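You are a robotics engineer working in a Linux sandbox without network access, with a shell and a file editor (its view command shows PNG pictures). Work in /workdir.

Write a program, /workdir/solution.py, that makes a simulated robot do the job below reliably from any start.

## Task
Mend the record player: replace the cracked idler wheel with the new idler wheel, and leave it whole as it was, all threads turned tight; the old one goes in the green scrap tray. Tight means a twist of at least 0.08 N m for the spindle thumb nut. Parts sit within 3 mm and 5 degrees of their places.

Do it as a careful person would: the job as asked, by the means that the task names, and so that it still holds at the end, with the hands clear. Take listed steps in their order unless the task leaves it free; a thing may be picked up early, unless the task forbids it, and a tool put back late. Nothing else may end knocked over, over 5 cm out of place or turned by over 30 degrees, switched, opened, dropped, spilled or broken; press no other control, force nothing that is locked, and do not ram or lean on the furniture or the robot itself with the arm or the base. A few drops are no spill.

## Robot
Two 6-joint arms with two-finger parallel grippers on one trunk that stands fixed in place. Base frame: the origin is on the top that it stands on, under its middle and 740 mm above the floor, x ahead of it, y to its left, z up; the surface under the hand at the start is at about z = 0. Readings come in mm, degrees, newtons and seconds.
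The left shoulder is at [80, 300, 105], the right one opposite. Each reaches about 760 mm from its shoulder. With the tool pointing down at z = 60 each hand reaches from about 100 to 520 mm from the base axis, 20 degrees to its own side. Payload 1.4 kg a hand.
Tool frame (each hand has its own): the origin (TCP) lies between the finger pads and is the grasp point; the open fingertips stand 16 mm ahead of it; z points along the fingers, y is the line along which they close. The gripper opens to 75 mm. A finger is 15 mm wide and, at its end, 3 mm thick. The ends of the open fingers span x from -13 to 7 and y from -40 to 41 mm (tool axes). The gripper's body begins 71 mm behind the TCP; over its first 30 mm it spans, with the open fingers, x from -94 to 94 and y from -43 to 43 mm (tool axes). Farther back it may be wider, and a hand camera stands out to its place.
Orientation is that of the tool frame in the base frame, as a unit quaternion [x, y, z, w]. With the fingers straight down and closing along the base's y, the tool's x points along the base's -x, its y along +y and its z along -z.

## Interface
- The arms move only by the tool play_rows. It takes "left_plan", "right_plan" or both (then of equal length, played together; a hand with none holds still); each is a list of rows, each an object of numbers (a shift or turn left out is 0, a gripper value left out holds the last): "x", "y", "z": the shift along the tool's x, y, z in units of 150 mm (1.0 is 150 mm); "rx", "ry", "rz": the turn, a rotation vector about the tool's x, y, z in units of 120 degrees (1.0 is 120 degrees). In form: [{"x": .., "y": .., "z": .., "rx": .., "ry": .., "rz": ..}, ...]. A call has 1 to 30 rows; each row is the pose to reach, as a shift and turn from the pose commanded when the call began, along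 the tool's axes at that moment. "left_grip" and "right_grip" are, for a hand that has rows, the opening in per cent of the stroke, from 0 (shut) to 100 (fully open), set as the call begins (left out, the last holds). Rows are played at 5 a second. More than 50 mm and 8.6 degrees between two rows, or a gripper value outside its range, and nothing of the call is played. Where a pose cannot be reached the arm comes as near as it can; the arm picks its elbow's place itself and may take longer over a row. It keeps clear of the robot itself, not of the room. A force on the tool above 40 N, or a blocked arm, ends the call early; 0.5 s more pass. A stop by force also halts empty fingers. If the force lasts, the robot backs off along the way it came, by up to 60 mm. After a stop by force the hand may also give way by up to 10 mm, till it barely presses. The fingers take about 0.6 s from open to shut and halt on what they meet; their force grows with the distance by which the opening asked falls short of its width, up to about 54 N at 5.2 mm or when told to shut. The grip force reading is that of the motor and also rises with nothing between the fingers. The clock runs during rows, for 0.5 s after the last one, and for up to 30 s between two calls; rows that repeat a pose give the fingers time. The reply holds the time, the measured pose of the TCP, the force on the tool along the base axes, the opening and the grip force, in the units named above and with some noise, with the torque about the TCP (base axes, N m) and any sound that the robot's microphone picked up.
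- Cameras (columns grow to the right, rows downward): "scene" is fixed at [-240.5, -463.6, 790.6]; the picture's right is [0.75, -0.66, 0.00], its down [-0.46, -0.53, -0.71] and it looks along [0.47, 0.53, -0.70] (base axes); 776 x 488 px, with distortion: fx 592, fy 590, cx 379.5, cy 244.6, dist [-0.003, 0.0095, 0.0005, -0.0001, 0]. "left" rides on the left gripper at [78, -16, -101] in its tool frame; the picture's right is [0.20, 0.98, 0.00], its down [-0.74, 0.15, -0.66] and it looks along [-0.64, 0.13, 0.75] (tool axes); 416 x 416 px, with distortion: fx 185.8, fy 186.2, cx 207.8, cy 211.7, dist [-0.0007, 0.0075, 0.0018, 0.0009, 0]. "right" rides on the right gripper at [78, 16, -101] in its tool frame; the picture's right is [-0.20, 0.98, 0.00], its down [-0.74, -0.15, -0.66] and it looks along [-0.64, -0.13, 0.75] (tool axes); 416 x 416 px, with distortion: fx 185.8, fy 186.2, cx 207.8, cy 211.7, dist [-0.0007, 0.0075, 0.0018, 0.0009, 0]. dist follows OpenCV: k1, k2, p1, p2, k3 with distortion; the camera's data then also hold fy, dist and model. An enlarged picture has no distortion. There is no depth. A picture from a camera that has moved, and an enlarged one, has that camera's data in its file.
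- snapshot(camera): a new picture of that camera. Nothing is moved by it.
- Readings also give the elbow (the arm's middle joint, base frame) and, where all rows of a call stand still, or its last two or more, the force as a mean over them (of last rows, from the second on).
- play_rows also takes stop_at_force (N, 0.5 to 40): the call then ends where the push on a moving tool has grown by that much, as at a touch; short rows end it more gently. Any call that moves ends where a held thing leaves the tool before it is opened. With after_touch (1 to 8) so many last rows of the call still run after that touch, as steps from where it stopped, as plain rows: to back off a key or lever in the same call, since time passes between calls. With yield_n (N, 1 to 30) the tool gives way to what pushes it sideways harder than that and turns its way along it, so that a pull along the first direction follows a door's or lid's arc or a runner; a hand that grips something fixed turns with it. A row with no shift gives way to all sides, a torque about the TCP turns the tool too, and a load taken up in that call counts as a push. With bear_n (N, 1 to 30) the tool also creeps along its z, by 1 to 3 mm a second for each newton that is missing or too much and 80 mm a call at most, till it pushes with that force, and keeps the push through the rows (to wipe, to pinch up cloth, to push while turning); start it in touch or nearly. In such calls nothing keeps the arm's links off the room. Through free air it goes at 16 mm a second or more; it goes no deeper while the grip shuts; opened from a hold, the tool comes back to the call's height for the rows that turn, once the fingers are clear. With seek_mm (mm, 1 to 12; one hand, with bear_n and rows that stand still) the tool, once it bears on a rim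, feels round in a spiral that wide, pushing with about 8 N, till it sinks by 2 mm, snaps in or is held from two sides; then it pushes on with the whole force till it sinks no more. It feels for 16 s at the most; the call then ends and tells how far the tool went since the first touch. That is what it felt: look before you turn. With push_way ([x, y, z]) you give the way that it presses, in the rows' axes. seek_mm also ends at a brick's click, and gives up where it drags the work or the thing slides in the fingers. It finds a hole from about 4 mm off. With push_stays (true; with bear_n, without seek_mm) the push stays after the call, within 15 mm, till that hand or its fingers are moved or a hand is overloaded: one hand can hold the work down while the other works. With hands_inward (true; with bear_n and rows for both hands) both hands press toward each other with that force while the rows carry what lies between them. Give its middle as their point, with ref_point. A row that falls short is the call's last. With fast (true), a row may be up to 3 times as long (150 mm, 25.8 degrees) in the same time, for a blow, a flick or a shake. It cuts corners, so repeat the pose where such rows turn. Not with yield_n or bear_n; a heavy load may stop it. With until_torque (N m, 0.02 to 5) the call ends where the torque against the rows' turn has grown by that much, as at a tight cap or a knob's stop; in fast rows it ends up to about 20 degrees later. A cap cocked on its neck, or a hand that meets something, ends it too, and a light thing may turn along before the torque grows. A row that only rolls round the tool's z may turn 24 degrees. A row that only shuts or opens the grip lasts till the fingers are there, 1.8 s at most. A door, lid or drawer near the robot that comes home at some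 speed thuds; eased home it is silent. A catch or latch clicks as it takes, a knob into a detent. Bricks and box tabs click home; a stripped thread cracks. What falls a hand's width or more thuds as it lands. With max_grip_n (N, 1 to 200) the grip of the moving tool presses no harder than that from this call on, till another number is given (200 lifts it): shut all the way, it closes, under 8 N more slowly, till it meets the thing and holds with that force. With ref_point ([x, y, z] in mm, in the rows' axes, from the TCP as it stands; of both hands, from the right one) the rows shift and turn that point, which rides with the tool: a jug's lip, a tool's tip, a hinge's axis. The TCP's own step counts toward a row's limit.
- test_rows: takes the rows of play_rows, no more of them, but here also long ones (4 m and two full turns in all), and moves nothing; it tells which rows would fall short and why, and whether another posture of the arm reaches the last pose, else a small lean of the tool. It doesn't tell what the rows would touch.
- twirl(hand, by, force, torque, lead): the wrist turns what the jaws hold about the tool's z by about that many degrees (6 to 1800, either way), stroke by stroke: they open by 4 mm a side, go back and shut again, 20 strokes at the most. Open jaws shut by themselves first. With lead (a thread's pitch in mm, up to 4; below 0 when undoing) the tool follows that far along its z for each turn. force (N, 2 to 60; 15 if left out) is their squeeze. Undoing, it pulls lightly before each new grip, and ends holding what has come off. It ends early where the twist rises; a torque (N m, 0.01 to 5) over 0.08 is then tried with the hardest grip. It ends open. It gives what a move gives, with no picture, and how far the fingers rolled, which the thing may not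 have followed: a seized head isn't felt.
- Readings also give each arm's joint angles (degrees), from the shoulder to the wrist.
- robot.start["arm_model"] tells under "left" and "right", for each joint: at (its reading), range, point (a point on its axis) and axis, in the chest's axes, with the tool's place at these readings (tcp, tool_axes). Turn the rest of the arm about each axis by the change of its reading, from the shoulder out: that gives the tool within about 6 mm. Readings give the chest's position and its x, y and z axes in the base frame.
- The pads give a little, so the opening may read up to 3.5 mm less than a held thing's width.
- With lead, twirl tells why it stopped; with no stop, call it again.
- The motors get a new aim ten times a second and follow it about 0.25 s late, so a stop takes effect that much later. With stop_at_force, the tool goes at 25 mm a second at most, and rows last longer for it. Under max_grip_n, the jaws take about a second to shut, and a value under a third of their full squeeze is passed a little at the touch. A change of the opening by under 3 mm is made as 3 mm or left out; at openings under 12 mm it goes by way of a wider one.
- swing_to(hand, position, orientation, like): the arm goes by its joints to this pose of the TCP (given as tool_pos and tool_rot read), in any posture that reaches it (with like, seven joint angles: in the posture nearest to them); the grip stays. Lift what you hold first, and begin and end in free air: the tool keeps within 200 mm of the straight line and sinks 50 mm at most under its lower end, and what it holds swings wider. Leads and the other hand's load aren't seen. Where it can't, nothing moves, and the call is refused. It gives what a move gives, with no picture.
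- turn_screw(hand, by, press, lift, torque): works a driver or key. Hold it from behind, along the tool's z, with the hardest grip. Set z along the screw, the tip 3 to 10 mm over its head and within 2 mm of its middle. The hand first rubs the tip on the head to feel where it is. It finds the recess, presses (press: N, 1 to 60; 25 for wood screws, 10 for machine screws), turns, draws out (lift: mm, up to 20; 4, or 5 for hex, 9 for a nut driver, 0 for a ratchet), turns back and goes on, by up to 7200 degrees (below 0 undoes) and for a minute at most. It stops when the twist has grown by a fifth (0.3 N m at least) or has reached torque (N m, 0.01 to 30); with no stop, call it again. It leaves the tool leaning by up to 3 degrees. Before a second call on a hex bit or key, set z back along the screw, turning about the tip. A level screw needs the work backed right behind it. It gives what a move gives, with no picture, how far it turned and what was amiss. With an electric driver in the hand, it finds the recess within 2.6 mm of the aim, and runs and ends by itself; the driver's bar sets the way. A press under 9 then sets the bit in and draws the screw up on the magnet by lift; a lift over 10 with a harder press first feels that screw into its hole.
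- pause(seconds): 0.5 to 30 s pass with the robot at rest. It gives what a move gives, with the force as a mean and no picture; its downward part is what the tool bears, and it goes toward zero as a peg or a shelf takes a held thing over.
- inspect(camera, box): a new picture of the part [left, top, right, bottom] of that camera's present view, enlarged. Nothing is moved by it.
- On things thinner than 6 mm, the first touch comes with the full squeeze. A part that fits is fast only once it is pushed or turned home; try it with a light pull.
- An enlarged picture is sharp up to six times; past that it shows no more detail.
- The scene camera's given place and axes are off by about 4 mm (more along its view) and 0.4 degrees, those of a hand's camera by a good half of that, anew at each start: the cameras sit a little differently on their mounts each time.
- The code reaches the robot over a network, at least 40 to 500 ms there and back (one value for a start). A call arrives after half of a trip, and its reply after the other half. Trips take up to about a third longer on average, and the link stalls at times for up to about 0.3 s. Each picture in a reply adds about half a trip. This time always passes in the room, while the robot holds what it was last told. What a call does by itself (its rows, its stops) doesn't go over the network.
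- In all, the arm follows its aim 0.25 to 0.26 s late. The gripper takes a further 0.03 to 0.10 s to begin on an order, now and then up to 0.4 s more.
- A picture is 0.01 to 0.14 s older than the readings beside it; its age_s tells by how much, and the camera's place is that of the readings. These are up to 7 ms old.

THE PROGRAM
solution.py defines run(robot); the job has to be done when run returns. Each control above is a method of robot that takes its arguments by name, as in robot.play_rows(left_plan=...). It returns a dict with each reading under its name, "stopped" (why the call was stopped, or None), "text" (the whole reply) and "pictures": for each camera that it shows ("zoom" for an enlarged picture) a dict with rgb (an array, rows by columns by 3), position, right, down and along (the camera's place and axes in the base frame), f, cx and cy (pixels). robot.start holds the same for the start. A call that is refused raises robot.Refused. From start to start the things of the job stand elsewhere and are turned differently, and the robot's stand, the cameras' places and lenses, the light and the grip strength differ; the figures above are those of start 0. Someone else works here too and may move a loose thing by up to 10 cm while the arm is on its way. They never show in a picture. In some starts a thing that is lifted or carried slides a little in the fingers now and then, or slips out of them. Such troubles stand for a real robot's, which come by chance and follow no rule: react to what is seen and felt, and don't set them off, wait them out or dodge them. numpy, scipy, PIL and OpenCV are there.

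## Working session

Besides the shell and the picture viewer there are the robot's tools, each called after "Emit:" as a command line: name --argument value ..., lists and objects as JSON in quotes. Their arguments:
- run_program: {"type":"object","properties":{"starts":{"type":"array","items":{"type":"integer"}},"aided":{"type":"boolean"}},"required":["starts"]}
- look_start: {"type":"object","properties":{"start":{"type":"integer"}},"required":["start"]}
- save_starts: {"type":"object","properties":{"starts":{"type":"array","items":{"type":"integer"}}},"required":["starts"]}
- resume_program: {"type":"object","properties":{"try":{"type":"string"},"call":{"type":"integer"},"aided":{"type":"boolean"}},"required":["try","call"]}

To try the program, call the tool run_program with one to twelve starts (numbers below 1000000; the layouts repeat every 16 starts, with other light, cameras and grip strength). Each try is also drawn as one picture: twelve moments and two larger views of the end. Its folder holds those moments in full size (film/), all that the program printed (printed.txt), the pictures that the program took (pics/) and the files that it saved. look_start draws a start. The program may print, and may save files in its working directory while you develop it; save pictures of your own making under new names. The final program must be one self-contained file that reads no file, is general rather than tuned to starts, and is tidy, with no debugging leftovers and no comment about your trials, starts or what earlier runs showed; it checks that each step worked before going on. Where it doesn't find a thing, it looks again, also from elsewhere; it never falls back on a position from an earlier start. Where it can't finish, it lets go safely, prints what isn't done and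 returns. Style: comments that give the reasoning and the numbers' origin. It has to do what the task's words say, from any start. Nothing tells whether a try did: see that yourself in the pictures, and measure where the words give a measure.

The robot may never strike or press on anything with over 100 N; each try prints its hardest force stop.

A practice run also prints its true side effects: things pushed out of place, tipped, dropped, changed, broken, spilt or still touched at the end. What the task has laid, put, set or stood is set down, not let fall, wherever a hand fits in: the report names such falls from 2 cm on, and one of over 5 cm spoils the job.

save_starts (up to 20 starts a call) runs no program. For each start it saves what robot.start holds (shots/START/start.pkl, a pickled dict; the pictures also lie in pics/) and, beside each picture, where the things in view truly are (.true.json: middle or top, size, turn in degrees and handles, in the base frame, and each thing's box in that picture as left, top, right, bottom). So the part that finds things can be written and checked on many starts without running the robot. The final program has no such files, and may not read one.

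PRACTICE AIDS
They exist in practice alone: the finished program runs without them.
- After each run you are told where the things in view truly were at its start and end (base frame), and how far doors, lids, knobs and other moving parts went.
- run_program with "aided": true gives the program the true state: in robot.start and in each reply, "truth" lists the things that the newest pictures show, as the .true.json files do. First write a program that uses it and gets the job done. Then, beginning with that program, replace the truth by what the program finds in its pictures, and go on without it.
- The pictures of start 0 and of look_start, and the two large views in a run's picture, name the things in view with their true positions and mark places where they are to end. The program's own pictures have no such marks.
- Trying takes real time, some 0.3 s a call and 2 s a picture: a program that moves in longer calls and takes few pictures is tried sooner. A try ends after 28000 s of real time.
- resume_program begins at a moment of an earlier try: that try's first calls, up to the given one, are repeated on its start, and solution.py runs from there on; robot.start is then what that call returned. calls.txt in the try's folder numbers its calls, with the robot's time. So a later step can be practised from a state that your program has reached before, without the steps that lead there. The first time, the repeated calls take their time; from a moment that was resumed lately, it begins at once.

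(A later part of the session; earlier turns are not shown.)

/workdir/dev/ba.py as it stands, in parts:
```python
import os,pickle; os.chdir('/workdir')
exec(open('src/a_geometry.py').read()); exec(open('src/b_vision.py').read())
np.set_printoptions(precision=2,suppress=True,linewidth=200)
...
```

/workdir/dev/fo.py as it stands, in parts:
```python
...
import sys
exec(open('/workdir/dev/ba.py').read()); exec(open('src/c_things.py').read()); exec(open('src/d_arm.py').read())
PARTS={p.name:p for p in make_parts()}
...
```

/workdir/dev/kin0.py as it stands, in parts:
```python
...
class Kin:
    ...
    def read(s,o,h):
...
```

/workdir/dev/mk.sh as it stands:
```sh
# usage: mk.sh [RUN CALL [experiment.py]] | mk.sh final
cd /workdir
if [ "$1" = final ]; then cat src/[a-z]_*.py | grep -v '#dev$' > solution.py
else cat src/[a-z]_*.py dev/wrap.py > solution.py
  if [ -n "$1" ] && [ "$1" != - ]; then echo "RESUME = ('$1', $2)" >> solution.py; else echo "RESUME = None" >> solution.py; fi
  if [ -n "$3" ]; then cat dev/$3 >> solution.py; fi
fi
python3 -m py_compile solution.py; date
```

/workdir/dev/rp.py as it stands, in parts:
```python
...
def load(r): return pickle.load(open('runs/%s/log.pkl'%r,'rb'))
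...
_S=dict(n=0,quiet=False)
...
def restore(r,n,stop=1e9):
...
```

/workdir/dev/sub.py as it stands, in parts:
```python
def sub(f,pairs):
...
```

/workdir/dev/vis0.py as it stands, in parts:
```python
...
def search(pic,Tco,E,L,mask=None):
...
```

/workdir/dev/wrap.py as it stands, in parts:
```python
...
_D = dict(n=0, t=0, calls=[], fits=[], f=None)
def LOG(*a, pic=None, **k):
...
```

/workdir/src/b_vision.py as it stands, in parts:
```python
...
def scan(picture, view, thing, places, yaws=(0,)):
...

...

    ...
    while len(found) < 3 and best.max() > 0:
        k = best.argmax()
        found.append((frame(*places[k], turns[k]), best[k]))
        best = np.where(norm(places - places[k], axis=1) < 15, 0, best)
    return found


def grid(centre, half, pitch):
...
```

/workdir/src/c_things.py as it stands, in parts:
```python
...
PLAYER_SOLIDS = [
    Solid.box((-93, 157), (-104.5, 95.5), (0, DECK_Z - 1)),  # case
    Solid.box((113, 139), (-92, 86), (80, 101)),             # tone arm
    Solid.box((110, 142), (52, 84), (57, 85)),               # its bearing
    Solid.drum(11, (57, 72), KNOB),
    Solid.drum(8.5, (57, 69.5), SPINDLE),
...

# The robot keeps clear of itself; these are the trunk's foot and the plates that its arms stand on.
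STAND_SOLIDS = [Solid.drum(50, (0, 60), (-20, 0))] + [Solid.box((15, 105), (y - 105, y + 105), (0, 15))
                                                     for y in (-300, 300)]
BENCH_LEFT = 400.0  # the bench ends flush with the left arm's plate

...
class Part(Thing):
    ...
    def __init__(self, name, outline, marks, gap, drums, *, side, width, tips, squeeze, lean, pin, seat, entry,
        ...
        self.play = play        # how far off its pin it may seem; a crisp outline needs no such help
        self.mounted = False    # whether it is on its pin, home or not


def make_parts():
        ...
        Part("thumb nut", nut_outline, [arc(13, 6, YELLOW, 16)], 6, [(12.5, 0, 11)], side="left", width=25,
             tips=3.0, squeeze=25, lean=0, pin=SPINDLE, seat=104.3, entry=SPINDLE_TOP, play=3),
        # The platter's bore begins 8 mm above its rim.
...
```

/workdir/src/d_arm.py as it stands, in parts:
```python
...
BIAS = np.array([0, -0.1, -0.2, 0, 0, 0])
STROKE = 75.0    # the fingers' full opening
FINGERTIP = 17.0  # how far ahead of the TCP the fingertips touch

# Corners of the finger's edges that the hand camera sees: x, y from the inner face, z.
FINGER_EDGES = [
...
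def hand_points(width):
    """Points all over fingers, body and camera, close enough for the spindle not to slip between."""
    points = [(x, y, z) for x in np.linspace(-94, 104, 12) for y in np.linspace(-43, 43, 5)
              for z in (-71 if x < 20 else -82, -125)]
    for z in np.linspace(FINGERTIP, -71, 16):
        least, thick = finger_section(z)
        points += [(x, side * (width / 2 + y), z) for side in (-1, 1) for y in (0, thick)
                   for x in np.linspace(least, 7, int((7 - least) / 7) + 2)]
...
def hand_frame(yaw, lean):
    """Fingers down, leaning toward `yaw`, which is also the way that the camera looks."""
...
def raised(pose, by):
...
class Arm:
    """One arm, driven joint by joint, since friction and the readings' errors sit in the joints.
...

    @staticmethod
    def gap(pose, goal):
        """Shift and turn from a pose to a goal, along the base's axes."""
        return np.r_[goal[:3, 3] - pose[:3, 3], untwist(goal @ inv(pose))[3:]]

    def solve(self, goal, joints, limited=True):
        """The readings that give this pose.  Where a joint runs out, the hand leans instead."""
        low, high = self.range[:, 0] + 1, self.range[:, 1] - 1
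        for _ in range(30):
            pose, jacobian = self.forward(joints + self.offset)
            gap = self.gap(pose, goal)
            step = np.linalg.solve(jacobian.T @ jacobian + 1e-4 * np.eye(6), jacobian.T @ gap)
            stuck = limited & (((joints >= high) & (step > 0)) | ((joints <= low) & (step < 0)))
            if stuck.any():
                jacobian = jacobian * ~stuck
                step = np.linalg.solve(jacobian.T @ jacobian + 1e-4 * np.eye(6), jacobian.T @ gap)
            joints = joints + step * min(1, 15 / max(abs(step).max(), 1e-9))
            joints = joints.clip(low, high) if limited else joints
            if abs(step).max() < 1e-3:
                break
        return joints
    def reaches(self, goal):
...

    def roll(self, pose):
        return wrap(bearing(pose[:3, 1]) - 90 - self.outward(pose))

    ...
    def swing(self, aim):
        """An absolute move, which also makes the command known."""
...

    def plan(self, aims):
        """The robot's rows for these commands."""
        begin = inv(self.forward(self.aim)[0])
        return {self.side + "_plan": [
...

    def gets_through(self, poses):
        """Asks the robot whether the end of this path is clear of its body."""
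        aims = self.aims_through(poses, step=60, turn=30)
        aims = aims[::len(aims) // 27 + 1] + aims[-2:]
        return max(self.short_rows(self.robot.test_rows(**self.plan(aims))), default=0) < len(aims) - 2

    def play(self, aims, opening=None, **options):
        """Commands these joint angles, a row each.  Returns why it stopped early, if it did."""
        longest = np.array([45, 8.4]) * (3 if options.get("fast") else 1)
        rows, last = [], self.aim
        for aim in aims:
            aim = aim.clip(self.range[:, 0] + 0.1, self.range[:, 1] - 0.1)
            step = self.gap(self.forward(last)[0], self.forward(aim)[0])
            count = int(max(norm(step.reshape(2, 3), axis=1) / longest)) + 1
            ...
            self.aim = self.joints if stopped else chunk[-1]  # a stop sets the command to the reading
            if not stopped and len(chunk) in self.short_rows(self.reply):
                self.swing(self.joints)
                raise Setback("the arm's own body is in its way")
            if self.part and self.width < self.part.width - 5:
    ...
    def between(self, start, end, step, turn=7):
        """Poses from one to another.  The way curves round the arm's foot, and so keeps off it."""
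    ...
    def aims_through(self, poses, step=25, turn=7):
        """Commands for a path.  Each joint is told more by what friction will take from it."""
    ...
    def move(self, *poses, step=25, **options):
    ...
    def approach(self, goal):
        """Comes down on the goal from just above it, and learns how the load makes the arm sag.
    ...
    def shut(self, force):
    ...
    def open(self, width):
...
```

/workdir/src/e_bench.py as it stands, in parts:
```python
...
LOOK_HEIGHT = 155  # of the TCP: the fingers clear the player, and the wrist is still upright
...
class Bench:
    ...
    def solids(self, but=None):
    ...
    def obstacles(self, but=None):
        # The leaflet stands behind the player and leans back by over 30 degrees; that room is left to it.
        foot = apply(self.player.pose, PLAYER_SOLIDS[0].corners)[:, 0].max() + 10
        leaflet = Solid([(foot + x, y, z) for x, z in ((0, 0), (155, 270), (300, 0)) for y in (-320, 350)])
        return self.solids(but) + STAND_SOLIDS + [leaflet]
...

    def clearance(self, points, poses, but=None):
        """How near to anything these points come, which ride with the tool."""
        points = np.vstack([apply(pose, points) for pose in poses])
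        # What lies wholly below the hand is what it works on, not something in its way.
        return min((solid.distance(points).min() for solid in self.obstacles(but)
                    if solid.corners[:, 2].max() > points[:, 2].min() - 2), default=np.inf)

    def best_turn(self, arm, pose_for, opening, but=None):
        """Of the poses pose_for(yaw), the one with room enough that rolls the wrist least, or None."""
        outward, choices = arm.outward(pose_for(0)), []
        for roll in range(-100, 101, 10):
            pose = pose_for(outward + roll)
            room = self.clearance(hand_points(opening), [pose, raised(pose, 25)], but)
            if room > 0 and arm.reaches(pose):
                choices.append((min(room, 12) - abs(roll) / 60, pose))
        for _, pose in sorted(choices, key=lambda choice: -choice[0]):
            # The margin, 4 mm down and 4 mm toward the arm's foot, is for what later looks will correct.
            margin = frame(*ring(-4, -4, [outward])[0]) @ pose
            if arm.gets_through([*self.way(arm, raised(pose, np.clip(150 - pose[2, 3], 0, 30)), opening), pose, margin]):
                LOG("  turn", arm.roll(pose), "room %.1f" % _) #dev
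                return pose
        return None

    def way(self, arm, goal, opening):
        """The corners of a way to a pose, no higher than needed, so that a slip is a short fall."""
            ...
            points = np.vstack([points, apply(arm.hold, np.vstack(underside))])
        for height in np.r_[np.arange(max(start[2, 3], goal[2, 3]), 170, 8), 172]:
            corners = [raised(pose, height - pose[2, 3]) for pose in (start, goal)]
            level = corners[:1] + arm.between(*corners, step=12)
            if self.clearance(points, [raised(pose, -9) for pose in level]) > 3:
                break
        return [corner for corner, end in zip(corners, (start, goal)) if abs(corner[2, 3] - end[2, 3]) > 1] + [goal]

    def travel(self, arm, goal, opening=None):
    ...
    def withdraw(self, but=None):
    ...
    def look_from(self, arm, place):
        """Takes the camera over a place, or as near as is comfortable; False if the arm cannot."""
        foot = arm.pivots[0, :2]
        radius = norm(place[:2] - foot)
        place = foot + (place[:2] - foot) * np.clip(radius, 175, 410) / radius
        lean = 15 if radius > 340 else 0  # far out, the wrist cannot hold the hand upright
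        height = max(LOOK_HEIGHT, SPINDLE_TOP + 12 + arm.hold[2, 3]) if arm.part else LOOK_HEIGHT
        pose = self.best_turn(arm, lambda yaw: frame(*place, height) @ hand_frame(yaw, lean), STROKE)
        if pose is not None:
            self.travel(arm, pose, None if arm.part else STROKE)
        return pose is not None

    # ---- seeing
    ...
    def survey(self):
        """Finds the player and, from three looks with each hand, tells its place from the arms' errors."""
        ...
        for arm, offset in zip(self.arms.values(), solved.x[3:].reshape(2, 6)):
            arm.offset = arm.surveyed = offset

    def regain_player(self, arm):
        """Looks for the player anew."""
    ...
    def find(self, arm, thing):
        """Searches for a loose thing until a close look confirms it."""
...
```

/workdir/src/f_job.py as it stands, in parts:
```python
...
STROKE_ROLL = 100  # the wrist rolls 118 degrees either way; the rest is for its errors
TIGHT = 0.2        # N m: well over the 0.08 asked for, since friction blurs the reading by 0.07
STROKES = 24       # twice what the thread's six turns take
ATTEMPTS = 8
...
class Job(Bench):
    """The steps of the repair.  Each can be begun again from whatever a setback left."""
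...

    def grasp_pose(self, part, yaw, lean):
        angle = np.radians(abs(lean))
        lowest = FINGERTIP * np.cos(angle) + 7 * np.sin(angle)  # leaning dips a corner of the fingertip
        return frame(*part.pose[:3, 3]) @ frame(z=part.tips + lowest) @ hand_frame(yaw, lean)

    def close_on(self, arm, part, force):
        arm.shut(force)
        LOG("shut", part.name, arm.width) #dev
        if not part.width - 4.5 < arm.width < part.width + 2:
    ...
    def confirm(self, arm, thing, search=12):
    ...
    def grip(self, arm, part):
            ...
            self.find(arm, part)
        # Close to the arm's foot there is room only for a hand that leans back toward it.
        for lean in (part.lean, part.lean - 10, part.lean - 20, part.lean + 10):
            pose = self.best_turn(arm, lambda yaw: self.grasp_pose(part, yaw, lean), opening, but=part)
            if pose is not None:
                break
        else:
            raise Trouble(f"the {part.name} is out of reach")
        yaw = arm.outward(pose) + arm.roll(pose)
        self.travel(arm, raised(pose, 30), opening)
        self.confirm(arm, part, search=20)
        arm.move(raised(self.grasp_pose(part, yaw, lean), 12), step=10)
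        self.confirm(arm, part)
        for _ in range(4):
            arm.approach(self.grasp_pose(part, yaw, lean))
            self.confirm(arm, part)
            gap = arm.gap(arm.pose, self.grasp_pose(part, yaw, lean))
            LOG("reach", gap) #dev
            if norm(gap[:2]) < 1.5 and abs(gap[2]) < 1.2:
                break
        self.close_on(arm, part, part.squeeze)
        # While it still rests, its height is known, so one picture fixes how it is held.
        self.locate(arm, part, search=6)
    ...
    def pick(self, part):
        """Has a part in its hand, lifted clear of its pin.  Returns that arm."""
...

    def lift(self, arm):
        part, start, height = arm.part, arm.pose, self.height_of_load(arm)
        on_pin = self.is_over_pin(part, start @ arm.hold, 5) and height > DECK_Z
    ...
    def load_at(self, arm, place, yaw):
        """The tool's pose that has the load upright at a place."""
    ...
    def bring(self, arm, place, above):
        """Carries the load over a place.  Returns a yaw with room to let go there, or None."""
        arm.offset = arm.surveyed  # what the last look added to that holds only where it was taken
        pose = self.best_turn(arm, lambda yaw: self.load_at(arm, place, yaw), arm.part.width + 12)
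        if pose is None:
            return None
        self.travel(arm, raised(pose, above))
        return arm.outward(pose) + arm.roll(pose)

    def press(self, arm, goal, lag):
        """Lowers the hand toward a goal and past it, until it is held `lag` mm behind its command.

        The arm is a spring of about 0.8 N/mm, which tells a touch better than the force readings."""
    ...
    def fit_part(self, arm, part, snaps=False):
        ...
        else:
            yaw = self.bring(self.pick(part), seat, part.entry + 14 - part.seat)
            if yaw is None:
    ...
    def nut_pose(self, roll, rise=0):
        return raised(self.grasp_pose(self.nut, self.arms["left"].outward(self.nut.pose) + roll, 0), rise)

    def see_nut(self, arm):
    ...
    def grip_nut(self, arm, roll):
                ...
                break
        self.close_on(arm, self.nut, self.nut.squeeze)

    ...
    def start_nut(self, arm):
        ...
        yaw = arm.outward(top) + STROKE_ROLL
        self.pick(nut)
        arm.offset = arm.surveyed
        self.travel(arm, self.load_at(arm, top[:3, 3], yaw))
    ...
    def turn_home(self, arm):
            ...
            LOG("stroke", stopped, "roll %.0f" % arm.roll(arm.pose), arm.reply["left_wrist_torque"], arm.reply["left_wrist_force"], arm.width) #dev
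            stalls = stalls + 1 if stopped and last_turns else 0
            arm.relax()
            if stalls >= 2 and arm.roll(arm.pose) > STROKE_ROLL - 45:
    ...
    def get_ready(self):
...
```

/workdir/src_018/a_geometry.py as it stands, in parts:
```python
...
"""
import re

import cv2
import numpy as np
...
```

View /workdir/m.png

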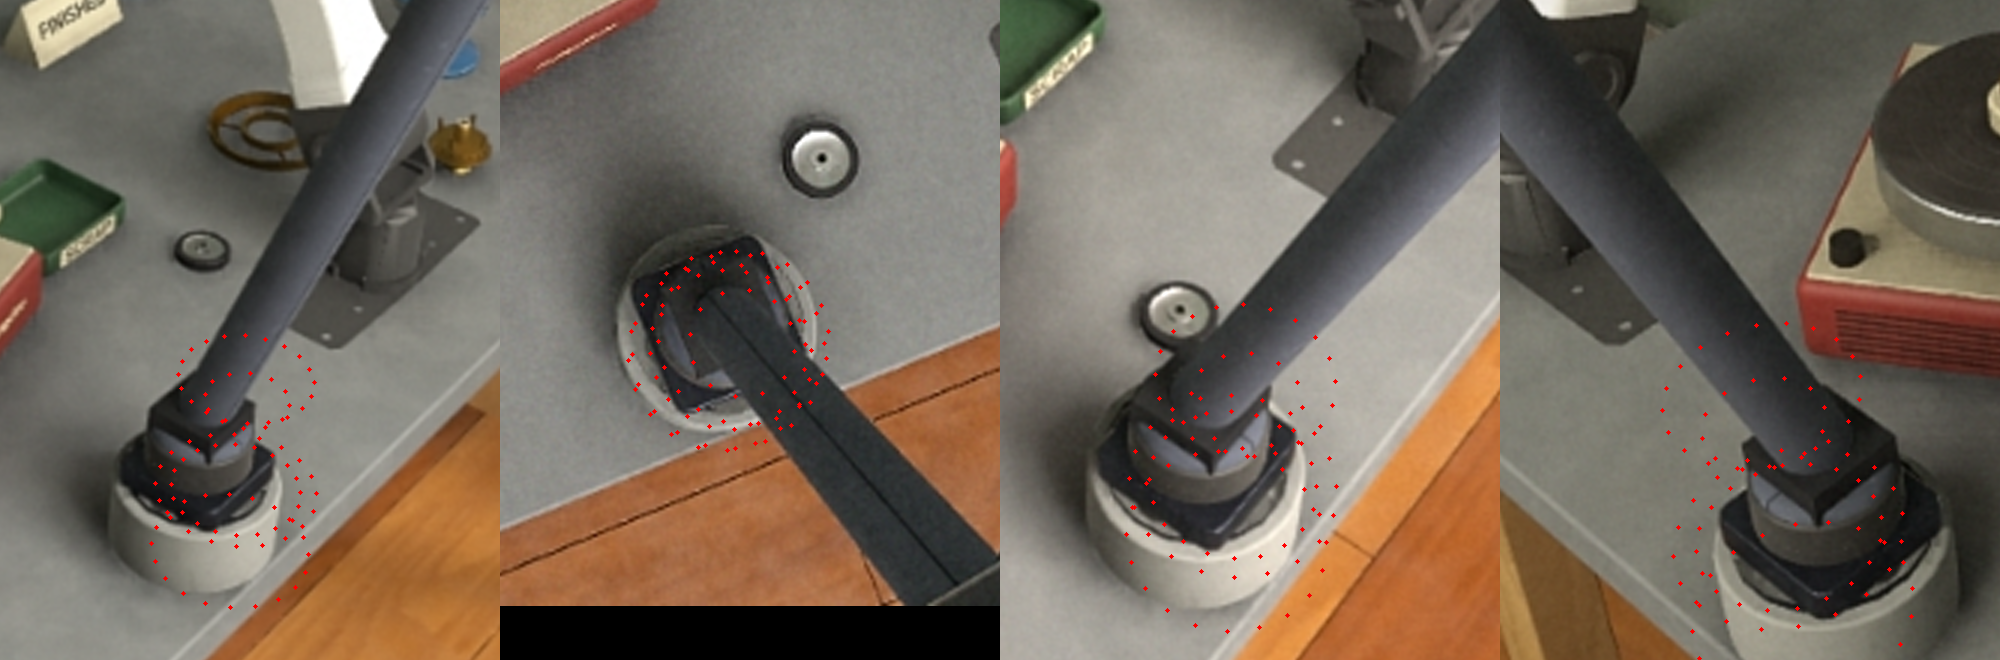

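```bash
cd /workdir && rm -rf src_019 && cp -r src src_019 && cat dev/sub.py && cat > /tmp/p1.py <<'E'
exec(open('/workdir/dev/sub.py').read())
sub('src/b_vision.py',[("""        k = best.argmax()
        found.append((frame(*places[k], turns[k]), best[k]))
        best = np.where(norm(places - places[k], axis=1) < 15, 0, best)
""","""        k = best.argmax()
        near = norm(places - places[k], axis=1) < 15
        plateau = near & (best > best[k] - 0.02) & (places[:, 2] == places[k, 2])  # a strong contrast saturates
        found.append((frame(*places[plateau].mean(0), turns[k]), best[k]))
        best = np.where(near, 0, best)
""")])
sub('src/c_things.py',[("""# The robot keeps clear of itself; these are the trunk's foot and the plates that its arms stand on.
STAND_SOLIDS = [Solid.drum(50, (0, 60), (-20, 0))] + [Solid.box((15, 105), (y - 105, y + 105), (0, 15))
                                                     for y in (-300, 300)]
""","""# The robot keeps clear of itself only by its readings, which can be a centimetre off.
# So its trunk is drawn that much too thick here.
STAND_SOLIDS = [
    Solid.drum(57, (0, 55)),    # the trunk's foot
    Solid.drum(45, (55, 110)),  # its turret, and the pole that leans back from there
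    Solid(np.vstack([ring(32, z, range(0, 360, 30), (x, 0)) for x, z in ((0, 95), (-160, 548))])),
    *[Solid.box((15, 105), (y - 105, y + 105), (0, 15)) for y in (-300, 300)],  # the arms' plates
]
""")])
sub('src/d_arm.py',[
('''FINGERTIP = 17.0  # how far ahead of the TCP the fingertips touch
''','''FINGERTIP = 17.0  # how far ahead of the TCP the fingertips touch
PAD = (0, 0, 12)  # the spot between the fingers that goes on a flat part's rim
'''),
('''    """Points all over fingers, body and camera, close enough for the spindle not to slip between."""
''','''    """Points all over fingers, body, camera and wrist, close enough for the spindle not to slip between."""
'''),
('''              for z in (-71 if x < 20 else -82, -125)]
''','''              for z in (-71 if x < 20 else -82, -125)]
    for z in (-150, -190, -230):  # the hand rolls about x = -44; the wrist stands out to any side of that
        points += list(ring(72, z, range(0, 360, 20), (-44, 0)))
'''),
('''    def roll(self, pose):
''','''    def swung(self, pose, limit):
        """The pose, swung round the arm's foot until its bearing is within the limit."""
        foot, outward = frame(*self.pivots[0, :2]), self.outward(pose)
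        return foot @ frame(yaw=np.clip(outward, -limit, limit) - outward) @ inv(foot) @ pose

    def roll(self, pose):
'''),
('''    def plan(self, aims):
        """The robot's rows for these commands."""
''','''    def within_range(self, aims):
        return np.clip(aims, self.range[:, 0] + 0.1, self.range[:, 1] - 0.1)

    def plan(self, aims):
        """The robot's rows for these commands."""
'''),
('''    @staticmethod
    def short_rows(reply):
        """The rows, counted from 1, that the robot's own body stands in the way of."""
        listed = re.search(r"(?:fall short|as the arm can): row ([\\d, ]+)", reply["text"])
        return [int(row) for row in re.findall(r"\\d+", listed.group(1))] if listed else []

    def gets_through(self, poses):
        """Asks the robot whether the end of this path is clear of its body."""
        aims = self.aims_through(poses, step=60, turn=30)
        aims = aims[::len(aims) // 27 + 1] + aims[-2:]
        return max(self.short_rows(self.robot.test_rows(**self.plan(aims))), default=0) < len(aims) - 2
''','''    def gets_through(self, poses):
        """Asks the robot whether this path is clear of its body, with 5 mm to spare round the end."""
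        end = poses[-1]
        toward = [bearing(centre - end[:3, 3]) for centre in (self.pivots[0], 0)]  # own foot, trunk
        aims = self.aims_through([*poses, *(frame(*shift) @ end for shift in ring(5, -4, toward))], step=60, turn=30)
        aims = aims[:-3][::len(aims) // 27 + 1] + aims[-3:]
        return "fall short" not in self.robot.test_rows(**self.plan(self.within_range(aims)))["text"]
'''),
('''        for aim in aims:
            aim = aim.clip(self.range[:, 0] + 0.1, self.range[:, 1] - 0.1)
''','''        for aim in self.within_range(aims):
'''),
('''            if not stopped and len(chunk) in self.short_rows(self.reply):
                self.swing(self.joints)
''','''            if "out of reach" in self.reply["text"]:  # that ends the call at a command that is not told
                self.swing(self.joints)
'''),
])
sub('src/a_geometry.py',[("import re\n\n","")])
sub('src/e_bench.py',[
('''        # The leaflet stands behind the player and leans back by over 30 degrees; that room is left to it.
        foot = apply(self.player.pose, PLAYER_SOLIDS[0].corners)[:, 0].max() + 10
''','''        # The leaflet stands behind the player and behind all that lies about, and leans back by over
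        # 30 degrees; that room is left to it.
        foot = max([apply(self.player.pose, PLAYER_SOLIDS[0].corners)[:, 0].max() + 10] +
                   [part.pose[0, 3] + part.radius + 3 for part in self.parts if part.pose is not None])
'''),
('''    def clearance(self, points, poses, but=None):
        """How near to anything these points come, which ride with the tool."""
''','''    @staticmethod
    def clearance(points, poses, obstacles):
        """How near to any obstacle these points come, which ride with the tool."""
'''),
('''for solid in self.obstacles(but)
                    if solid''','''for solid in obstacles
                    if solid'''),
('''    def best_turn(self, arm, pose_for, opening, but=None):
        """Of the poses pose_for(yaw), the one with room enough that rolls the wrist least, or None."""
        outward, choices = arm.outward(pose_for(0)), []
        for roll in range(-100, 101, 10):
            pose = pose_for(outward + roll)
            room = self.clearance(hand_points(opening), [pose, raised(pose, 25)], but)
            if room > 0 and arm.reaches(pose):
                choices.append((min(room, 12) - abs(roll) / 60, pose))
        for _, pose in sorted(choices, key=lambda choice: -choice[0]):
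            # The margin, 4 mm down and 4 mm toward the arm's foot, is for what later looks will correct.
            margin = frame(*ring(-4, -4, [outward])[0]) @ pose
            if arm.gets_through([*self.way(arm, raised(pose, np.clip(150 - pose[2, 3], 0, 30)), opening), pose, margin]):
                LOG("  turn", arm.roll(pose), "room %.1f" % _) #dev
                return pose
        return None
''','''    @staticmethod
    def turns(arm, pose_for):
        """The poses pose_for(yaw) that the wrist can roll to, each with a small cost for that."""
        outward = arm.outward(pose_for(0))
        return [(abs(roll) / 60, pose_for(outward + roll)) for roll in range(-100, 101, 10)]

    def best_pose(self, arm, choices, opening, but=None):
        """Of these pairs of cost and pose, the pose with the most room for its cost, or None."""
        points, obstacles, ranked = hand_points(opening), self.obstacles(but), []
        for cost, pose in choices:
            room = self.clearance(points, [pose, raised(pose, 25)], obstacles)
            if room > 0:
                ranked.append((cost - min(room, 12), pose))  # more room than 12 mm is no gain
        for _, pose in sorted(ranked, key=lambda choice: choice[0]):
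            above = raised(pose, np.clip(LOOK_HEIGHT - pose[2, 3], 0, 30))
            if arm.reaches(pose) and arm.gets_through([*self.way(arm, above, opening), pose]):
                LOG("  turn %.0f slope %.0f" % (arm.roll(pose), 180 - slope(pose)), "room %.1f" % -_) #dev
                return pose
        return None
'''),
('''        for height in np.r_[np.arange(max(start[2, 3], goal[2, 3]), 170, 8), 172]:
            corners = [raised(pose, height - pose[2, 3]) for pose in (start, goal)]
            level = corners[:1] + arm.between(*corners, step=12)
            if self.clearance(points, [raised(pose, -9) for pose in level]) > 3:
                break
        return [corner for corner, end in zip(corners, (start, goal)) if abs(corner[2, 3] - end[2, 3]) > 1] + [goal]
''','''        # The arm stretches and folds only at bearings that pass the trunk by 15 cm.
        detour = [arm.swung(end, 72) for end in (start, goal)
                  if abs(arm.outward(end)) > 78 and norm((start - goal)[:2, 3]) > 60]
        obstacles = self.obstacles()
        for height in np.r_[np.arange(max(start[2, 3], goal[2, 3]), 170, 8), 172]:
            corners = [raised(pose, height - pose[2, 3]) for pose in (start, *detour, goal)]
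            level = corners[:1] + [pose for leg in zip(corners, corners[1:]) for pose in arm.between(*leg, step=12)]
            if self.clearance(points, [raised(pose, -9) for pose in level], obstacles) > 3:
                break
        return [corner for corner in corners if min(norm(arm.gap(corner, end)) for end in (start, goal)) > 1] + [goal]
'''),
('''        foot = arm.pivots[0, :2]
        radius = norm(place[:2] - foot)
        place = foot + (place[:2] - foot) * np.clip(radius, 175, 410) / radius
''','''        foot, place = arm.pivots[0, :2], arm.swung(frame(*place), 76)[:2, 3]
        radius = norm(place - foot)
        place = foot + (place - foot) * np.clip(radius, 175, 410) / radius
'''),
('''        pose = self.best_turn(arm, lambda yaw: frame(*place, height) @ hand_frame(yaw, lean), STROKE)
''','''        pose = self.best_pose(arm, self.turns(arm, lambda yaw: frame(*place, height) @ hand_frame(yaw, lean)), STROKE)
'''),
('''                if pose is not None:
                    thing.pose = frame(*pose[:2, 3], guess[2, 3], bearing(pose[:3, 0]))
                    return
''','''                if pose is None:
                    continue
                pose = frame(*pose[:2, 3], guess[2, 3], bearing(pose[:3, 0]))
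                # The spindle's brass boss looks much like the clip, but that place is taken.
                if all(solid.distance(apply(pose, (0, 0, 5))) > 0 for solid in self.solids(but=thing)):
                    thing.pose = pose
                    return
'''),
])
sub('src/f_job.py',[
('''TIGHT = 0.2        # N m: well over the 0.08 asked for, since friction blurs the reading by 0.07
''','''TIGHT = 0.25       # N m: well over the 0.08 asked for, since friction blurs the reading by 0.07
'''),
('''    def grasp_pose(self, part, yaw, lean):
        angle = np.radians(abs(lean))
        lowest = FINGERTIP * np.cos(angle) + 7 * np.sin(angle)  # leaning dips a corner of the fingertip
        return frame(*part.pose[:3, 3]) @ frame(z=part.tips + lowest) @ hand_frame(yaw, lean)
''','''    @staticmethod
    def grasp_pose(part, hand):
        """The hand, turned as it is, with its pads on the part and its lowest corner at the height for that."""
        lowest = apply(hand, [(x, 0, FINGERTIP) for x in (-6, 7)])[:, 2].min()
        return frame(*(part.pose[:3, 3] - [*apply(hand, PAD)[:2], lowest - part.tips])) @ hand

    def choose_grasp(self, arm, part, opening):
        """Beside the robot or the leaflet there is room only at another lean.  What has failed comes last."""
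        choices = [(cost + abs(extra) / 2.5 + 5 * sum(norm(arm.gap(pose, tried)) < 30 for tried in part.tried), pose)
                   for extra in (0, 10, -10, 20, -20, -30)
                   for cost, pose in self.turns(arm, lambda yaw: self.grasp_pose(part, hand_frame(yaw, part.lean + extra)))]
        pose = self.best_pose(arm, choices, opening, but=part)
        if pose is None:
            raise Setback(f"the {part.name} is out of reach")
        return pose
'''),
('''        # Close to the arm's foot there is room only for a hand that leans back toward it.
        for lean in (part.lean, part.lean - 10, part.lean - 20, part.lean + 10):
            pose = self.best_turn(arm, lambda yaw: self.grasp_pose(part, yaw, lean), opening, but=part)
            if pose is not None:
                break
        else:
            raise Trouble(f"the {part.name} is out of reach")
        yaw = arm.outward(pose) + arm.roll(pose)
        self.travel(arm, raised(pose, 30), opening)
        self.confirm(arm, part, search=20)
        arm.move(raised(self.grasp_pose(part, yaw, lean), 12), step=10)
        self.confirm(arm, part)
        for _ in range(4):
            arm.approach(self.grasp_pose(part, yaw, lean))
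            self.confirm(arm, part)
            gap = arm.gap(arm.pose, self.grasp_pose(part, yaw, lean))
            LOG("reach", gap) #dev
            if norm(gap[:2]) < 1.5 and abs(gap[2]) < 1.2:
                break
        self.close_on(arm, part, part.squeeze)
''','''        hand = self.choose_grasp(arm, part, opening)
        self.travel(arm, raised(hand, 30), opening)
        self.confirm(arm, part, search=20)
        part.tried.append(hand)
        arm.move(raised(self.grasp_pose(part, hand), 12), step=10)
        self.confirm(arm, part)
        for _ in range(4):
            arm.approach(self.grasp_pose(part, hand))
            self.confirm(arm, part)
            gap = arm.gap(arm.pose, self.grasp_pose(part, hand))
            LOG("reach", gap) #dev
            if norm(gap[:2]) < 1.5 and abs(gap[2]) < 1.2:
                break
        if norm(gap[:3]) > 4:
            raise Setback(f"the hand does not get to the {part.name}")
        self.close_on(arm, part)
        part.tried.clear()
'''),
('''    def close_on(self, arm, part, force):
        arm.shut(force)
''','''    def close_on(self, arm, part):
        arm.shut(part.squeeze)
'''),
('''    def lift(self, arm):
''','''    def pick_squarely(self, part):
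        """Fitting needs the usual grip; a part held at another lean is put down in the open and taken anew."""
        arm = self.pick(part)
        if abs(np.degrees(np.arcsin(-arm.hold[0, 2])) - part.lean) > 6:
            self.park(arm, self.free_place(arm, part.radius))
        return self.pick(part)

    def lift(self, arm):
'''),
('''        pose = self.best_turn(arm, lambda yaw: self.load_at(arm, place, yaw), arm.part.width + 12)
''','''        pose = self.best_pose(arm, self.turns(arm, lambda yaw: self.load_at(arm, place, yaw)), arm.part.width + 12)
'''),
('''self.bring(self.pick(part), seat,''','''self.bring(self.pick_squarely(part), seat,'''),
('''        return raised(self.grasp_pose(self.nut, self.arms["left"].outward(self.nut.pose) + roll, 0), rise)
''','''        hand = hand_frame(self.arms["left"].outward(self.nut.pose) + roll, 0)
        return raised(self.grasp_pose(self.nut, hand), rise)
'''),
('''self.close_on(arm, self.nut, self.nut.squeeze)''','''self.close_on(arm, self.nut)'''),
('''        self.pick(nut)
        arm.offset''','''        self.pick_squarely(nut)
        arm.offset'''),
('''            stalls = stalls + 1 if stopped and last_turns else 0
''','''            stalls = stalls + 1 if last_turns and "torque" in (stopped or "") else 0
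'''),
('''        arm.offset = arm.surveyed

    def take_stock''','''        arm.swing(arm.joints + BIAS + arm.trim)  # after a stop by force the command is known only roughly
        arm.offset = arm.surveyed

    def take_stock'''),
])
sub('src/c_things.py',[("tips=3.0, squeeze=25,","tips=3.0, squeeze=60,"),
("""        self.mounted = False    # whether it is on its pin, home or not
""","""        self.mounted = False    # whether it is on its pin, home or not
        self.tried = []         # the hand's poses at which the present grip has failed
""")])
E
python3 /tmp/p1.py && sh dev/mk.sh && grep -n "best_turn\|short_rows\|re\.\(search\|find\)" src/*.py; python3 - <<'E'
import pickle,glob
for r in ('019_start0','019_start3'):
    L=pickle.load(open('/workdir/runs/%s/log.pkl'%r,'rb'))['calls']
    print({c[2].get('stopped') for c in L})
L=pickle.load(open('/workdir/runs/019_start7/log.pkl','rb'))['calls']
print(repr(L[212][2]['stopped']),L[212][2]['text'][:300])
print([ (i,c[2]['text'][:200]) for i,c in enumerate(L) if c[0]=='swing_to'][:2])
E
```

```text
def sub(f,pairs):
    f='/workdir/src/'+f; s=open(f).read()
    for a,b in pairs:
        assert s.count(a)==1,(f,a,s.count(a))
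        s=s.replace(a,b)
    open(f,'w').write(s)
{None, 'stopped in row 27 (left hand): the held thing left the tool; the commanded pose is now the measured one', 'stopped in row 8 (left hand): the torque grew by the amount asked; the commanded pose is now the measured one', 'stopped in row 9 (left hand): the torque grew by the amount asked; the commanded pose is now the measured one', 'stopped in row 1 (left hand): the held thing left the tool; the commanded pose is now the measured one', 'stopped in row 30 (left hand): the torque grew by the amount asked; the commanded pose is now the measured one', 'stopped in row 16 (left hand): the held thing left the tool; the commanded pose is now the measured one'}
{None, 'stopped in row 4 (left hand): the torque grew by the amount asked; the commanded pose is now the measured one', 'stopped in row 5 (left hand): the held thing left the tool; the commanded pose is now the measured one', 'stopped in row 21 (left hand): the held thing left the tool; the commanded pose is now the measured one', 'stopped in row 13 (left hand): the held thing left the tool; the commanded pose is now the measured one', 'stopped in row 23 (left hand): the held thing left the tool; the commanded pose is now the measured one', 'stopped in row 15 (left hand): the held thing left the tool; the commanded pose is now the measured one'}
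None time_s: 302.4
left_tool_pos: [259.1, 305.3, 151.0]
left_tool_rot: [0.043, 0.999, 0.002, 0.004]
left_wrist_force: [1.3, -0.2, 0.8]
left_wrist_torque: [0.04, -0.02, -0.06]
left_gripper_width: 25.8
left_grip_force: 0.0
left_joint angles: [-0.3, -6.6, 0.0, 104.8, 81.2, 90.1, -5.2]
left_elbow: [50.1, 299
[(1, 'time_s: 1.2\nleft_tool_pos: [261.0, 296.8, 154.5]\nleft_tool_rot: [-0.002, 1.0, -0.004, 0.007]\nleft_wrist_force: [-0.4, -1.3, 1.7]\nleft_wrist_torque: [0.0, -0.01, 0.05]\nleft_gripper_width: 75.1\nleft_gri'), (4, 'time_s: 3.8\nleft_tool_pos: [260.5, 296.9, 154.0]\nleft_tool_rot: [-0.002, 1.0, -0.004, 0.005]\nleft_wrist_force: [0.9, -1.3, 1.7]\nleft_wrist_torque: [-0.06, 0.03, 0.04]\nleft_gripper_width: 75.1\nleft_gri')]Traceback (most recent call last):
  File "/tmp/p1.py", line 2, in <module>
    sub('src/b_vision.py',[("""        k = best.argmax()
    ~~~^^^^^^^^^^^^^^^^^^^^^^^^^^^^^^^^^^^^^^^^^^^^^^^^^
            found.append((frame(*places[k], turns[k]), best[k]))
            ^^^^^^^^^^^^^^^^^^^^^^^^^^^^^^^^^^^^^^^^^^^^^^^^^^^^
    ...<5 lines>...
            best = np.where(near, 0, best)
            ^^^^^^^^^^^^^^^^^^^^^^^^^^^^^^
    """)])
    ^^^^^^
  File "<string>", line 2, in sub
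FileNotFoundError: [Errno 2] No such file or directory: '/workdir/src/src/b_vision.py'
```

```bash
cd /workdir && sed -i "s#sub('src/#sub('#" /tmp/p1.py && python3 /tmp/p1.py && python3 - <<'E'
exec(open('/workdir/dev/sub.py').read())
sub('f_job.py',[('''        self.travel(arm, raised(hand, 30), opening)
        self.confirm(arm, part, search=20)
        part.tried.append(hand)
''','''        part.tried.append(hand)
        self.travel(arm, raised(hand, 30), opening)
        self.confirm(arm, part, search=20)
''')])
E
sh dev/mk.sh && grep -n "best_turn\|short_rows\|re\.\(search\|find\)" src/*.py
cat > dev/t21.py <<'E'
# offline coverage of grasp choice (own model only)
exec(open('/workdir/dev/rp.py').read())
import time
_S['quiet']=True
job,tag=restore(sys.argv[1],int(sys.argv[2])); part=getattr(job,sys.argv[3]); arm=job.arms[part.side]
Arm.gets_through=lambda s,p: True
xs=eval(sys.argv[4]); ys=eval(sys.argv[5])
print('    ',' '.join('%9d'%y for y in ys))
for x in xs:
    row=[]
    for y in ys:
        part.pose=frame(x,y,0)
        if min(s.distance(part.pose[:3,3]+[0,0,5]) for s in job.solids(part)+STAND_SOLIDS[:1])<part.radius-5: row.append('.'); continue
        t=time.time()
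        try:
            p=job.choose_grasp(arm,part,min(75,part.width+18)); room=job.clearance(hand_points(part.width+18),[p,raised(p,25)],job.obstacles(part))
            yaw=np.radians(arm.outward(p)+arm.roll(p)); lean=np.degrees(np.arcsin(p[0,2]*np.cos(yaw)+p[1,2]*np.sin(yaw)))
            row.append('%d/%d/%d'%(round(arm.roll(p),-1),round(lean),min(room,12)))
        except Setback: row.append('X')
    print('%4d'%x,' '.join('%9s'%r for r in row),'%.1fs'%(time.time()-t))
E
python3 dev/t21.py 019_start2 183 new_wheel "range(-25,200,30)" "range(-330,-20,30)"
```

```text
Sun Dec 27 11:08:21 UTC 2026
          -330      -300      -270      -240      -210      -180      -150      -120       -90       -60       -30
 -25 -30/20/12   0/20/12   0/10/12  10/10/12  20/10/12   0/10/12   0/10/12  50/10/12 -20/30/12         .         . 0.8s
   5         X    0/10/1   30/10/0    50/0/1   40/10/9   0/10/12   0/10/12  60/10/11   0/30/12         .         . 0.7s
  35         X         X         X         X         X  -10/10/7   0/10/12 -70/10/12   10/20/8         .         . 0.7s
  65         X         X         X         X         X    0/10/5   0/10/12 -30/10/12  -50/10/6  40/30/12   60/30/2 0.9s
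  95         X         X         X         X  -30/10/2   0/10/12   0/10/12   0/10/12 -10/10/12  -50/10/5   50/30/9 0.9s
 125   30/10/8    0/10/9  -30/10/8  -40/10/8 -50/10/12   0/10/12   0/10/12   0/10/12 -30/10/12 -30/20/12  -40/20/3 0.8s
 155   0/10/12   0/10/12   0/10/12   0/10/12   0/10/12   0/10/12   0/10/12   0/10/12   0/20/12 -20/20/11  -40/20/1 0.8s
 185   0/10/12   0/10/12   0/10/12   0/10/12 -20/10/12 -40/10/12 -50/10/12 -50/10/12  20/20/12   20/30/9         . 0.8s
```

```bash
cd /workdir && cat > dev/x3.py <<'E'
def _run(robot):
    job=Job(robot); job.get_ready(); job.survey(); arm=job.arms['right']; w=job.new_wheel
    LOG('truth',[(t['name'][:9],t['centre']) for t in robot.start['truth'] if t['name'] in('new idler wheel','turntable platter')], untwist(job.player.pose))
    job.find(arm,job.tray)
    def step(arm):
        job.pick_squarely(w); job.park(arm,np.array([170,-90,0.]) if job.player.pose[1,3]>110 else job.free_place(arm,20))
    try: job.persist(step,arm)
    except Trouble as e: LOG('TROUBLE',e); job.give_up(arm)
    real=w.pose; dummy=make_parts()[4]
    for x,y in ((-25,-120),(-25,-90),(5,-90),(35,-90),(65,-60),(95,-30),(35,-180),(95,-210),(125,-270),(5,-240),(-25,-270),(-25,-170)):
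        dummy.pose=frame(x,y,0); arm.offset=arm.surveyed; n=_D['n']
        try:
            LOG('VIRTUAL',x,y)
            job.look_from(arm,dummy.pose[:3,3])
            hand=job.choose_grasp(arm,dummy,58)
            job.travel(arm,raised(hand,30),58); arm.move(raised(hand,7),step=8)
            LOG('AT',x,y,arm.gap(arm.pose,raised(hand,7))[:3],arm.reply['right_wrist_force'],'calls',_D['n']-n)
            arm.move(raised(hand,30),step=8)
        except (Setback,robot.Refused) as e:
            LOG('FAILED',x,y,e); job.back_off(arm)
    job.withdraw()
E
sh dev/mk.sh - 0 x3.py
```

```text
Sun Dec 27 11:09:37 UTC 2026
```

Emit:
run_program --starts '[2,7,6,4]' --aided true

```text
start 2: the program ran to its end; ended at 289 s after 291 calls; force stops 0; side effects: none; picture: runs/020_start2/film.png
truly, at the start (base frame, mm): portable record player middle [250.0, 95.0, 56.0], turned -82.0 degrees; new idler wheel middle [61.0, -89.0, 5.0], turned -78.0 degrees; turntable platter middle [249.0, 128.0, 82.0], turned -82.0 degrees; spindle thumb nut middle [249.0, 128.0, 108.0], turned -82.0 degrees; scrap top [263.0, -175.0, 4.0], turned -90.0 degrees; tent card middle [428.0, -400.0, 25.0], turned -90.0 degrees; green scrap tray middle [263.0, -175.0, 11.0], turned -90.0 degrees; finished oil lamp middle [448.0, -520.0, 111.0], turned -120.0 degrees; shade ring middle [208.0, -390.0, 5.0], turned -70.0 degrees; leaflet middle [506.0, 64.0, 133.0], turned -85.0 degrees; china lamp font middle [178.0, -580.0, 48.0], turned -90.0 degrees; lamp burner middle [81.0, -446.0, 20.0], turned 50.0 degrees
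truly, at the end (base frame, mm): portable record player middle [250.0, 95.0, 56.0], turned -82.0 degrees; new idler wheel middle [163.0, -93.0, 5.0], turned -53.0 degrees; turntable platter middle [249.0, 128.0, 82.0], turned -82.0 degrees; spindle thumb nut middle [249.0, 128.0, 108.0], turned -82.0 degrees; scrap top [263.0, -175.0, 4.0], turned -90.0 degrees; shade ring middle [208.0, -390.0, 5.0], turned -70.0 degrees; green scrap tray middle [263.0, -175.0, 11.0], turned -90.0 degrees; tent card middle [428.0, -400.0, 25.0], turned -90.0 degrees; finished oil lamp middle [448.0, -520.0, 111.0], turned -120.0 degrees; china lamp font middle [178.0, -580.0, 48.0], turned -90.0 degrees; leaflet middle [506.0, 64.0, 133.0], turned -85.0 degrees

start 7: the program ran to its end; ended at 210 s after 156 calls; force stops 0; side effects: none; picture: runs/020_start7/film.png
truly, at the start (base frame, mm): portable record player middle [248.0, 51.0, 56.0], turned -76.0 degrees; new idler wheel middle [70.0, -85.0, 5.0], turned -66.0 degrees; turntable platter middle [245.0, 83.0, 82.0], turned -76.0 degrees; spindle thumb nut middle [245.0, 83.0, 108.0], turned -76.0 degrees; scrap top [263.0, -175.0, 4.0], turned -90.0 degrees; tent card middle [428.0, -400.0, 25.0], turned -90.0 degrees; green scrap tray middle [263.0, -175.0, 11.0], turned -90.0 degrees; finished oil lamp middle [448.0, -520.0, 111.0], turned -120.0 degrees; leaflet middle [522.0, -99.0, 133.0], turned -94.0 degrees; shade ring middle [208.0, -390.0, 5.0], turned -70.0 degrees; china lamp font middle [178.0, -580.0, 48.0], turned -90.0 degrees; lamp burner middle [81.0, -446.0, 20.0], turned 50.0 degrees
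truly, at the end (base frame, mm): portable record player middle [248.0, 51.0, 56.0], turned -76.0 degrees; new idler wheel middle [170.0, -149.0, 5.0], turned -60.0 degrees; turntable platter middle [245.0, 83.0, 82.0], turned -76.0 degrees; spindle thumb nut middle [245.0, 83.0, 108.0], turned -76.0 degrees; scrap top [263.0, -175.0, 4.0], turned -90.0 degrees; green scrap tray middle [263.0, -175.0, 11.0], turned -90.0 degrees; shade ring middle [208.0, -390.0, 5.0], turned -70.0 degrees; lamp burner middle [81.0, -446.0, 20.0], turned 50.0 degrees; china lamp font middle [178.0, -580.0, 48.0], turned -90.0 degrees; tent card middle [428.0, -400.0, 25.0], turned -90.0 degrees; leaflet middle [522.0, -99.0, 133.0], turned -94.0 degrees
 **options)  # the repeated row lets it come to rest
  File "solution.py", line 624, in play
    raise Setback("the arm's own body is in its way")
<run_path>.Setback: the arm's own body is in its way

start 6: the program ran to its end; ended at 249 s after 274 calls; force stops 0; side effects: none; picture: runs/020_start6/film.png
truly, at the start (base frame, mm): portable record player middle [270.0, 41.0, 56.0], turned -77.0 degrees; new idler wheel middle [157.0, -227.0, 5.0], turned -75.0 degrees; turntable platter middle [267.0, 73.0, 82.0], turned -77.0 degrees; spindle thumb nut middle [267.0, 73.0, 108.0], turned -77.0 degrees; scrap top [263.0, -175.0, 4.0], turned -90.0 degrees; tent card middle [428.0, -400.0, 25.0], turned -90.0 degrees; green scrap tray middle [263.0, -175.0, 11.0], turned -90.0 degrees; finished oil lamp middle [448.0, -520.0, 111.0], turned -120.0 degrees; shade ring middle [208.0, -390.0, 5.0], turned -70.0 degrees; leaflet middle [517.0, 42.0, 133.0], turned -90.0 degrees; china lamp font middle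 [178.0, -580.0, 48.0], turned -90.0 degrees; lamp burner middle [81.0, -446.0, 20.0], turned 50.0 degrees
truly, at the end (base frame, mm): portable record player middle [270.0, 41.0, 56.0], turned -77.0 degrees; new idler wheel middle [150.0, -132.0, 5.0], turned -110.0 degrees; turntable platter middle [267.0, 73.0, 82.0], turned -77.0 degrees; scrap top [263.0, -175.0, 4.0], turned -90.0 degrees; shade ring middle [208.0, -390.0, 5.0], turned -70.0 degrees; green scrap tray middle [263.0, -175.0, 11.0], turned -90.0 degrees; tent card middle [428.0, -400.0, 25.0], turned -90.0 degrees; lamp burner middle [81.0, -446.0, 20.0], turned 50.0 degrees; finished oil lamp middle [448.0, -520.0, 111.0], turned -120.0 degrees; china lamp font middle [178.0, -580.0, 48.0], turned -90.0 degrees; leaflet middle [517.0, 42.0, 133.0], turned -90.0 degrees

start 4: the program ran to its end; ended at 247 s after 344 calls; force stops 0; side effects: none; picture: runs/020_start4/film.png
truly, at the start (base frame, mm): portable record player middle [249.0, 72.0, 56.0], turned -103.0 degrees; new idler wheel middle [152.0, -244.0, 5.0], turned -78.0 degrees; turntable platter middle [260.0, 103.0, 82.0], turned -103.0 degrees; spindle thumb nut middle [260.0, 103.0, 108.0], turned -103.0 degrees; scrap top [263.0, -175.0, 4.0], turned -90.0 degrees; tent card middle [428.0, -400.0, 25.0], turned -90.0 degrees; green scrap tray middle [263.0, -175.0, 11.0], turned -90.0 degrees; finished oil lamp middle [448.0, -520.0, 111.0], turned -120.0 degrees; shade ring middle [208.0, -390.0, 5.0], turned -70.0 degrees; leaflet middle [501.0, -5.0, 133.0], turned -91.0 degrees; china lamp font middle [178.0, -580.0, 48.0], turned -90.0 degrees; lamp burner middle [81.0, -446.0, 20.0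], turned 50.0 degrees
truly, at the end (base frame, mm): portable record player middle [249.0, 72.0, 56.0], turned -103.0 degrees; new idler wheel middle [154.0, -129.0, 5.0], turned -36.0 degrees; turntable platter middle [260.0, 103.0, 82.0], turned -103.0 degrees; scrap top [263.0, -175.0, 4.0], turned -90.0 degrees; shade ring middle [208.0, -390.0, 5.0], turned -70.0 degrees; green scrap tray middle [263.0, -175.0, 11.0], turned -90.0 degrees; tent card middle [428.0, -400.0, 25.0], turned -90.0 degrees; lamp burner middle [81.0, -446.0, 20.0], turned 50.0 degrees; finished oil lamp middle [448.0, -520.0, 111.0], turned -120.0 degrees; china lamp font middle [178.0, -580.0, 48.0], turned -90.0 degrees; leaflet middle [501.0, -5.0, 133.0], turned -91.0 degrees
```

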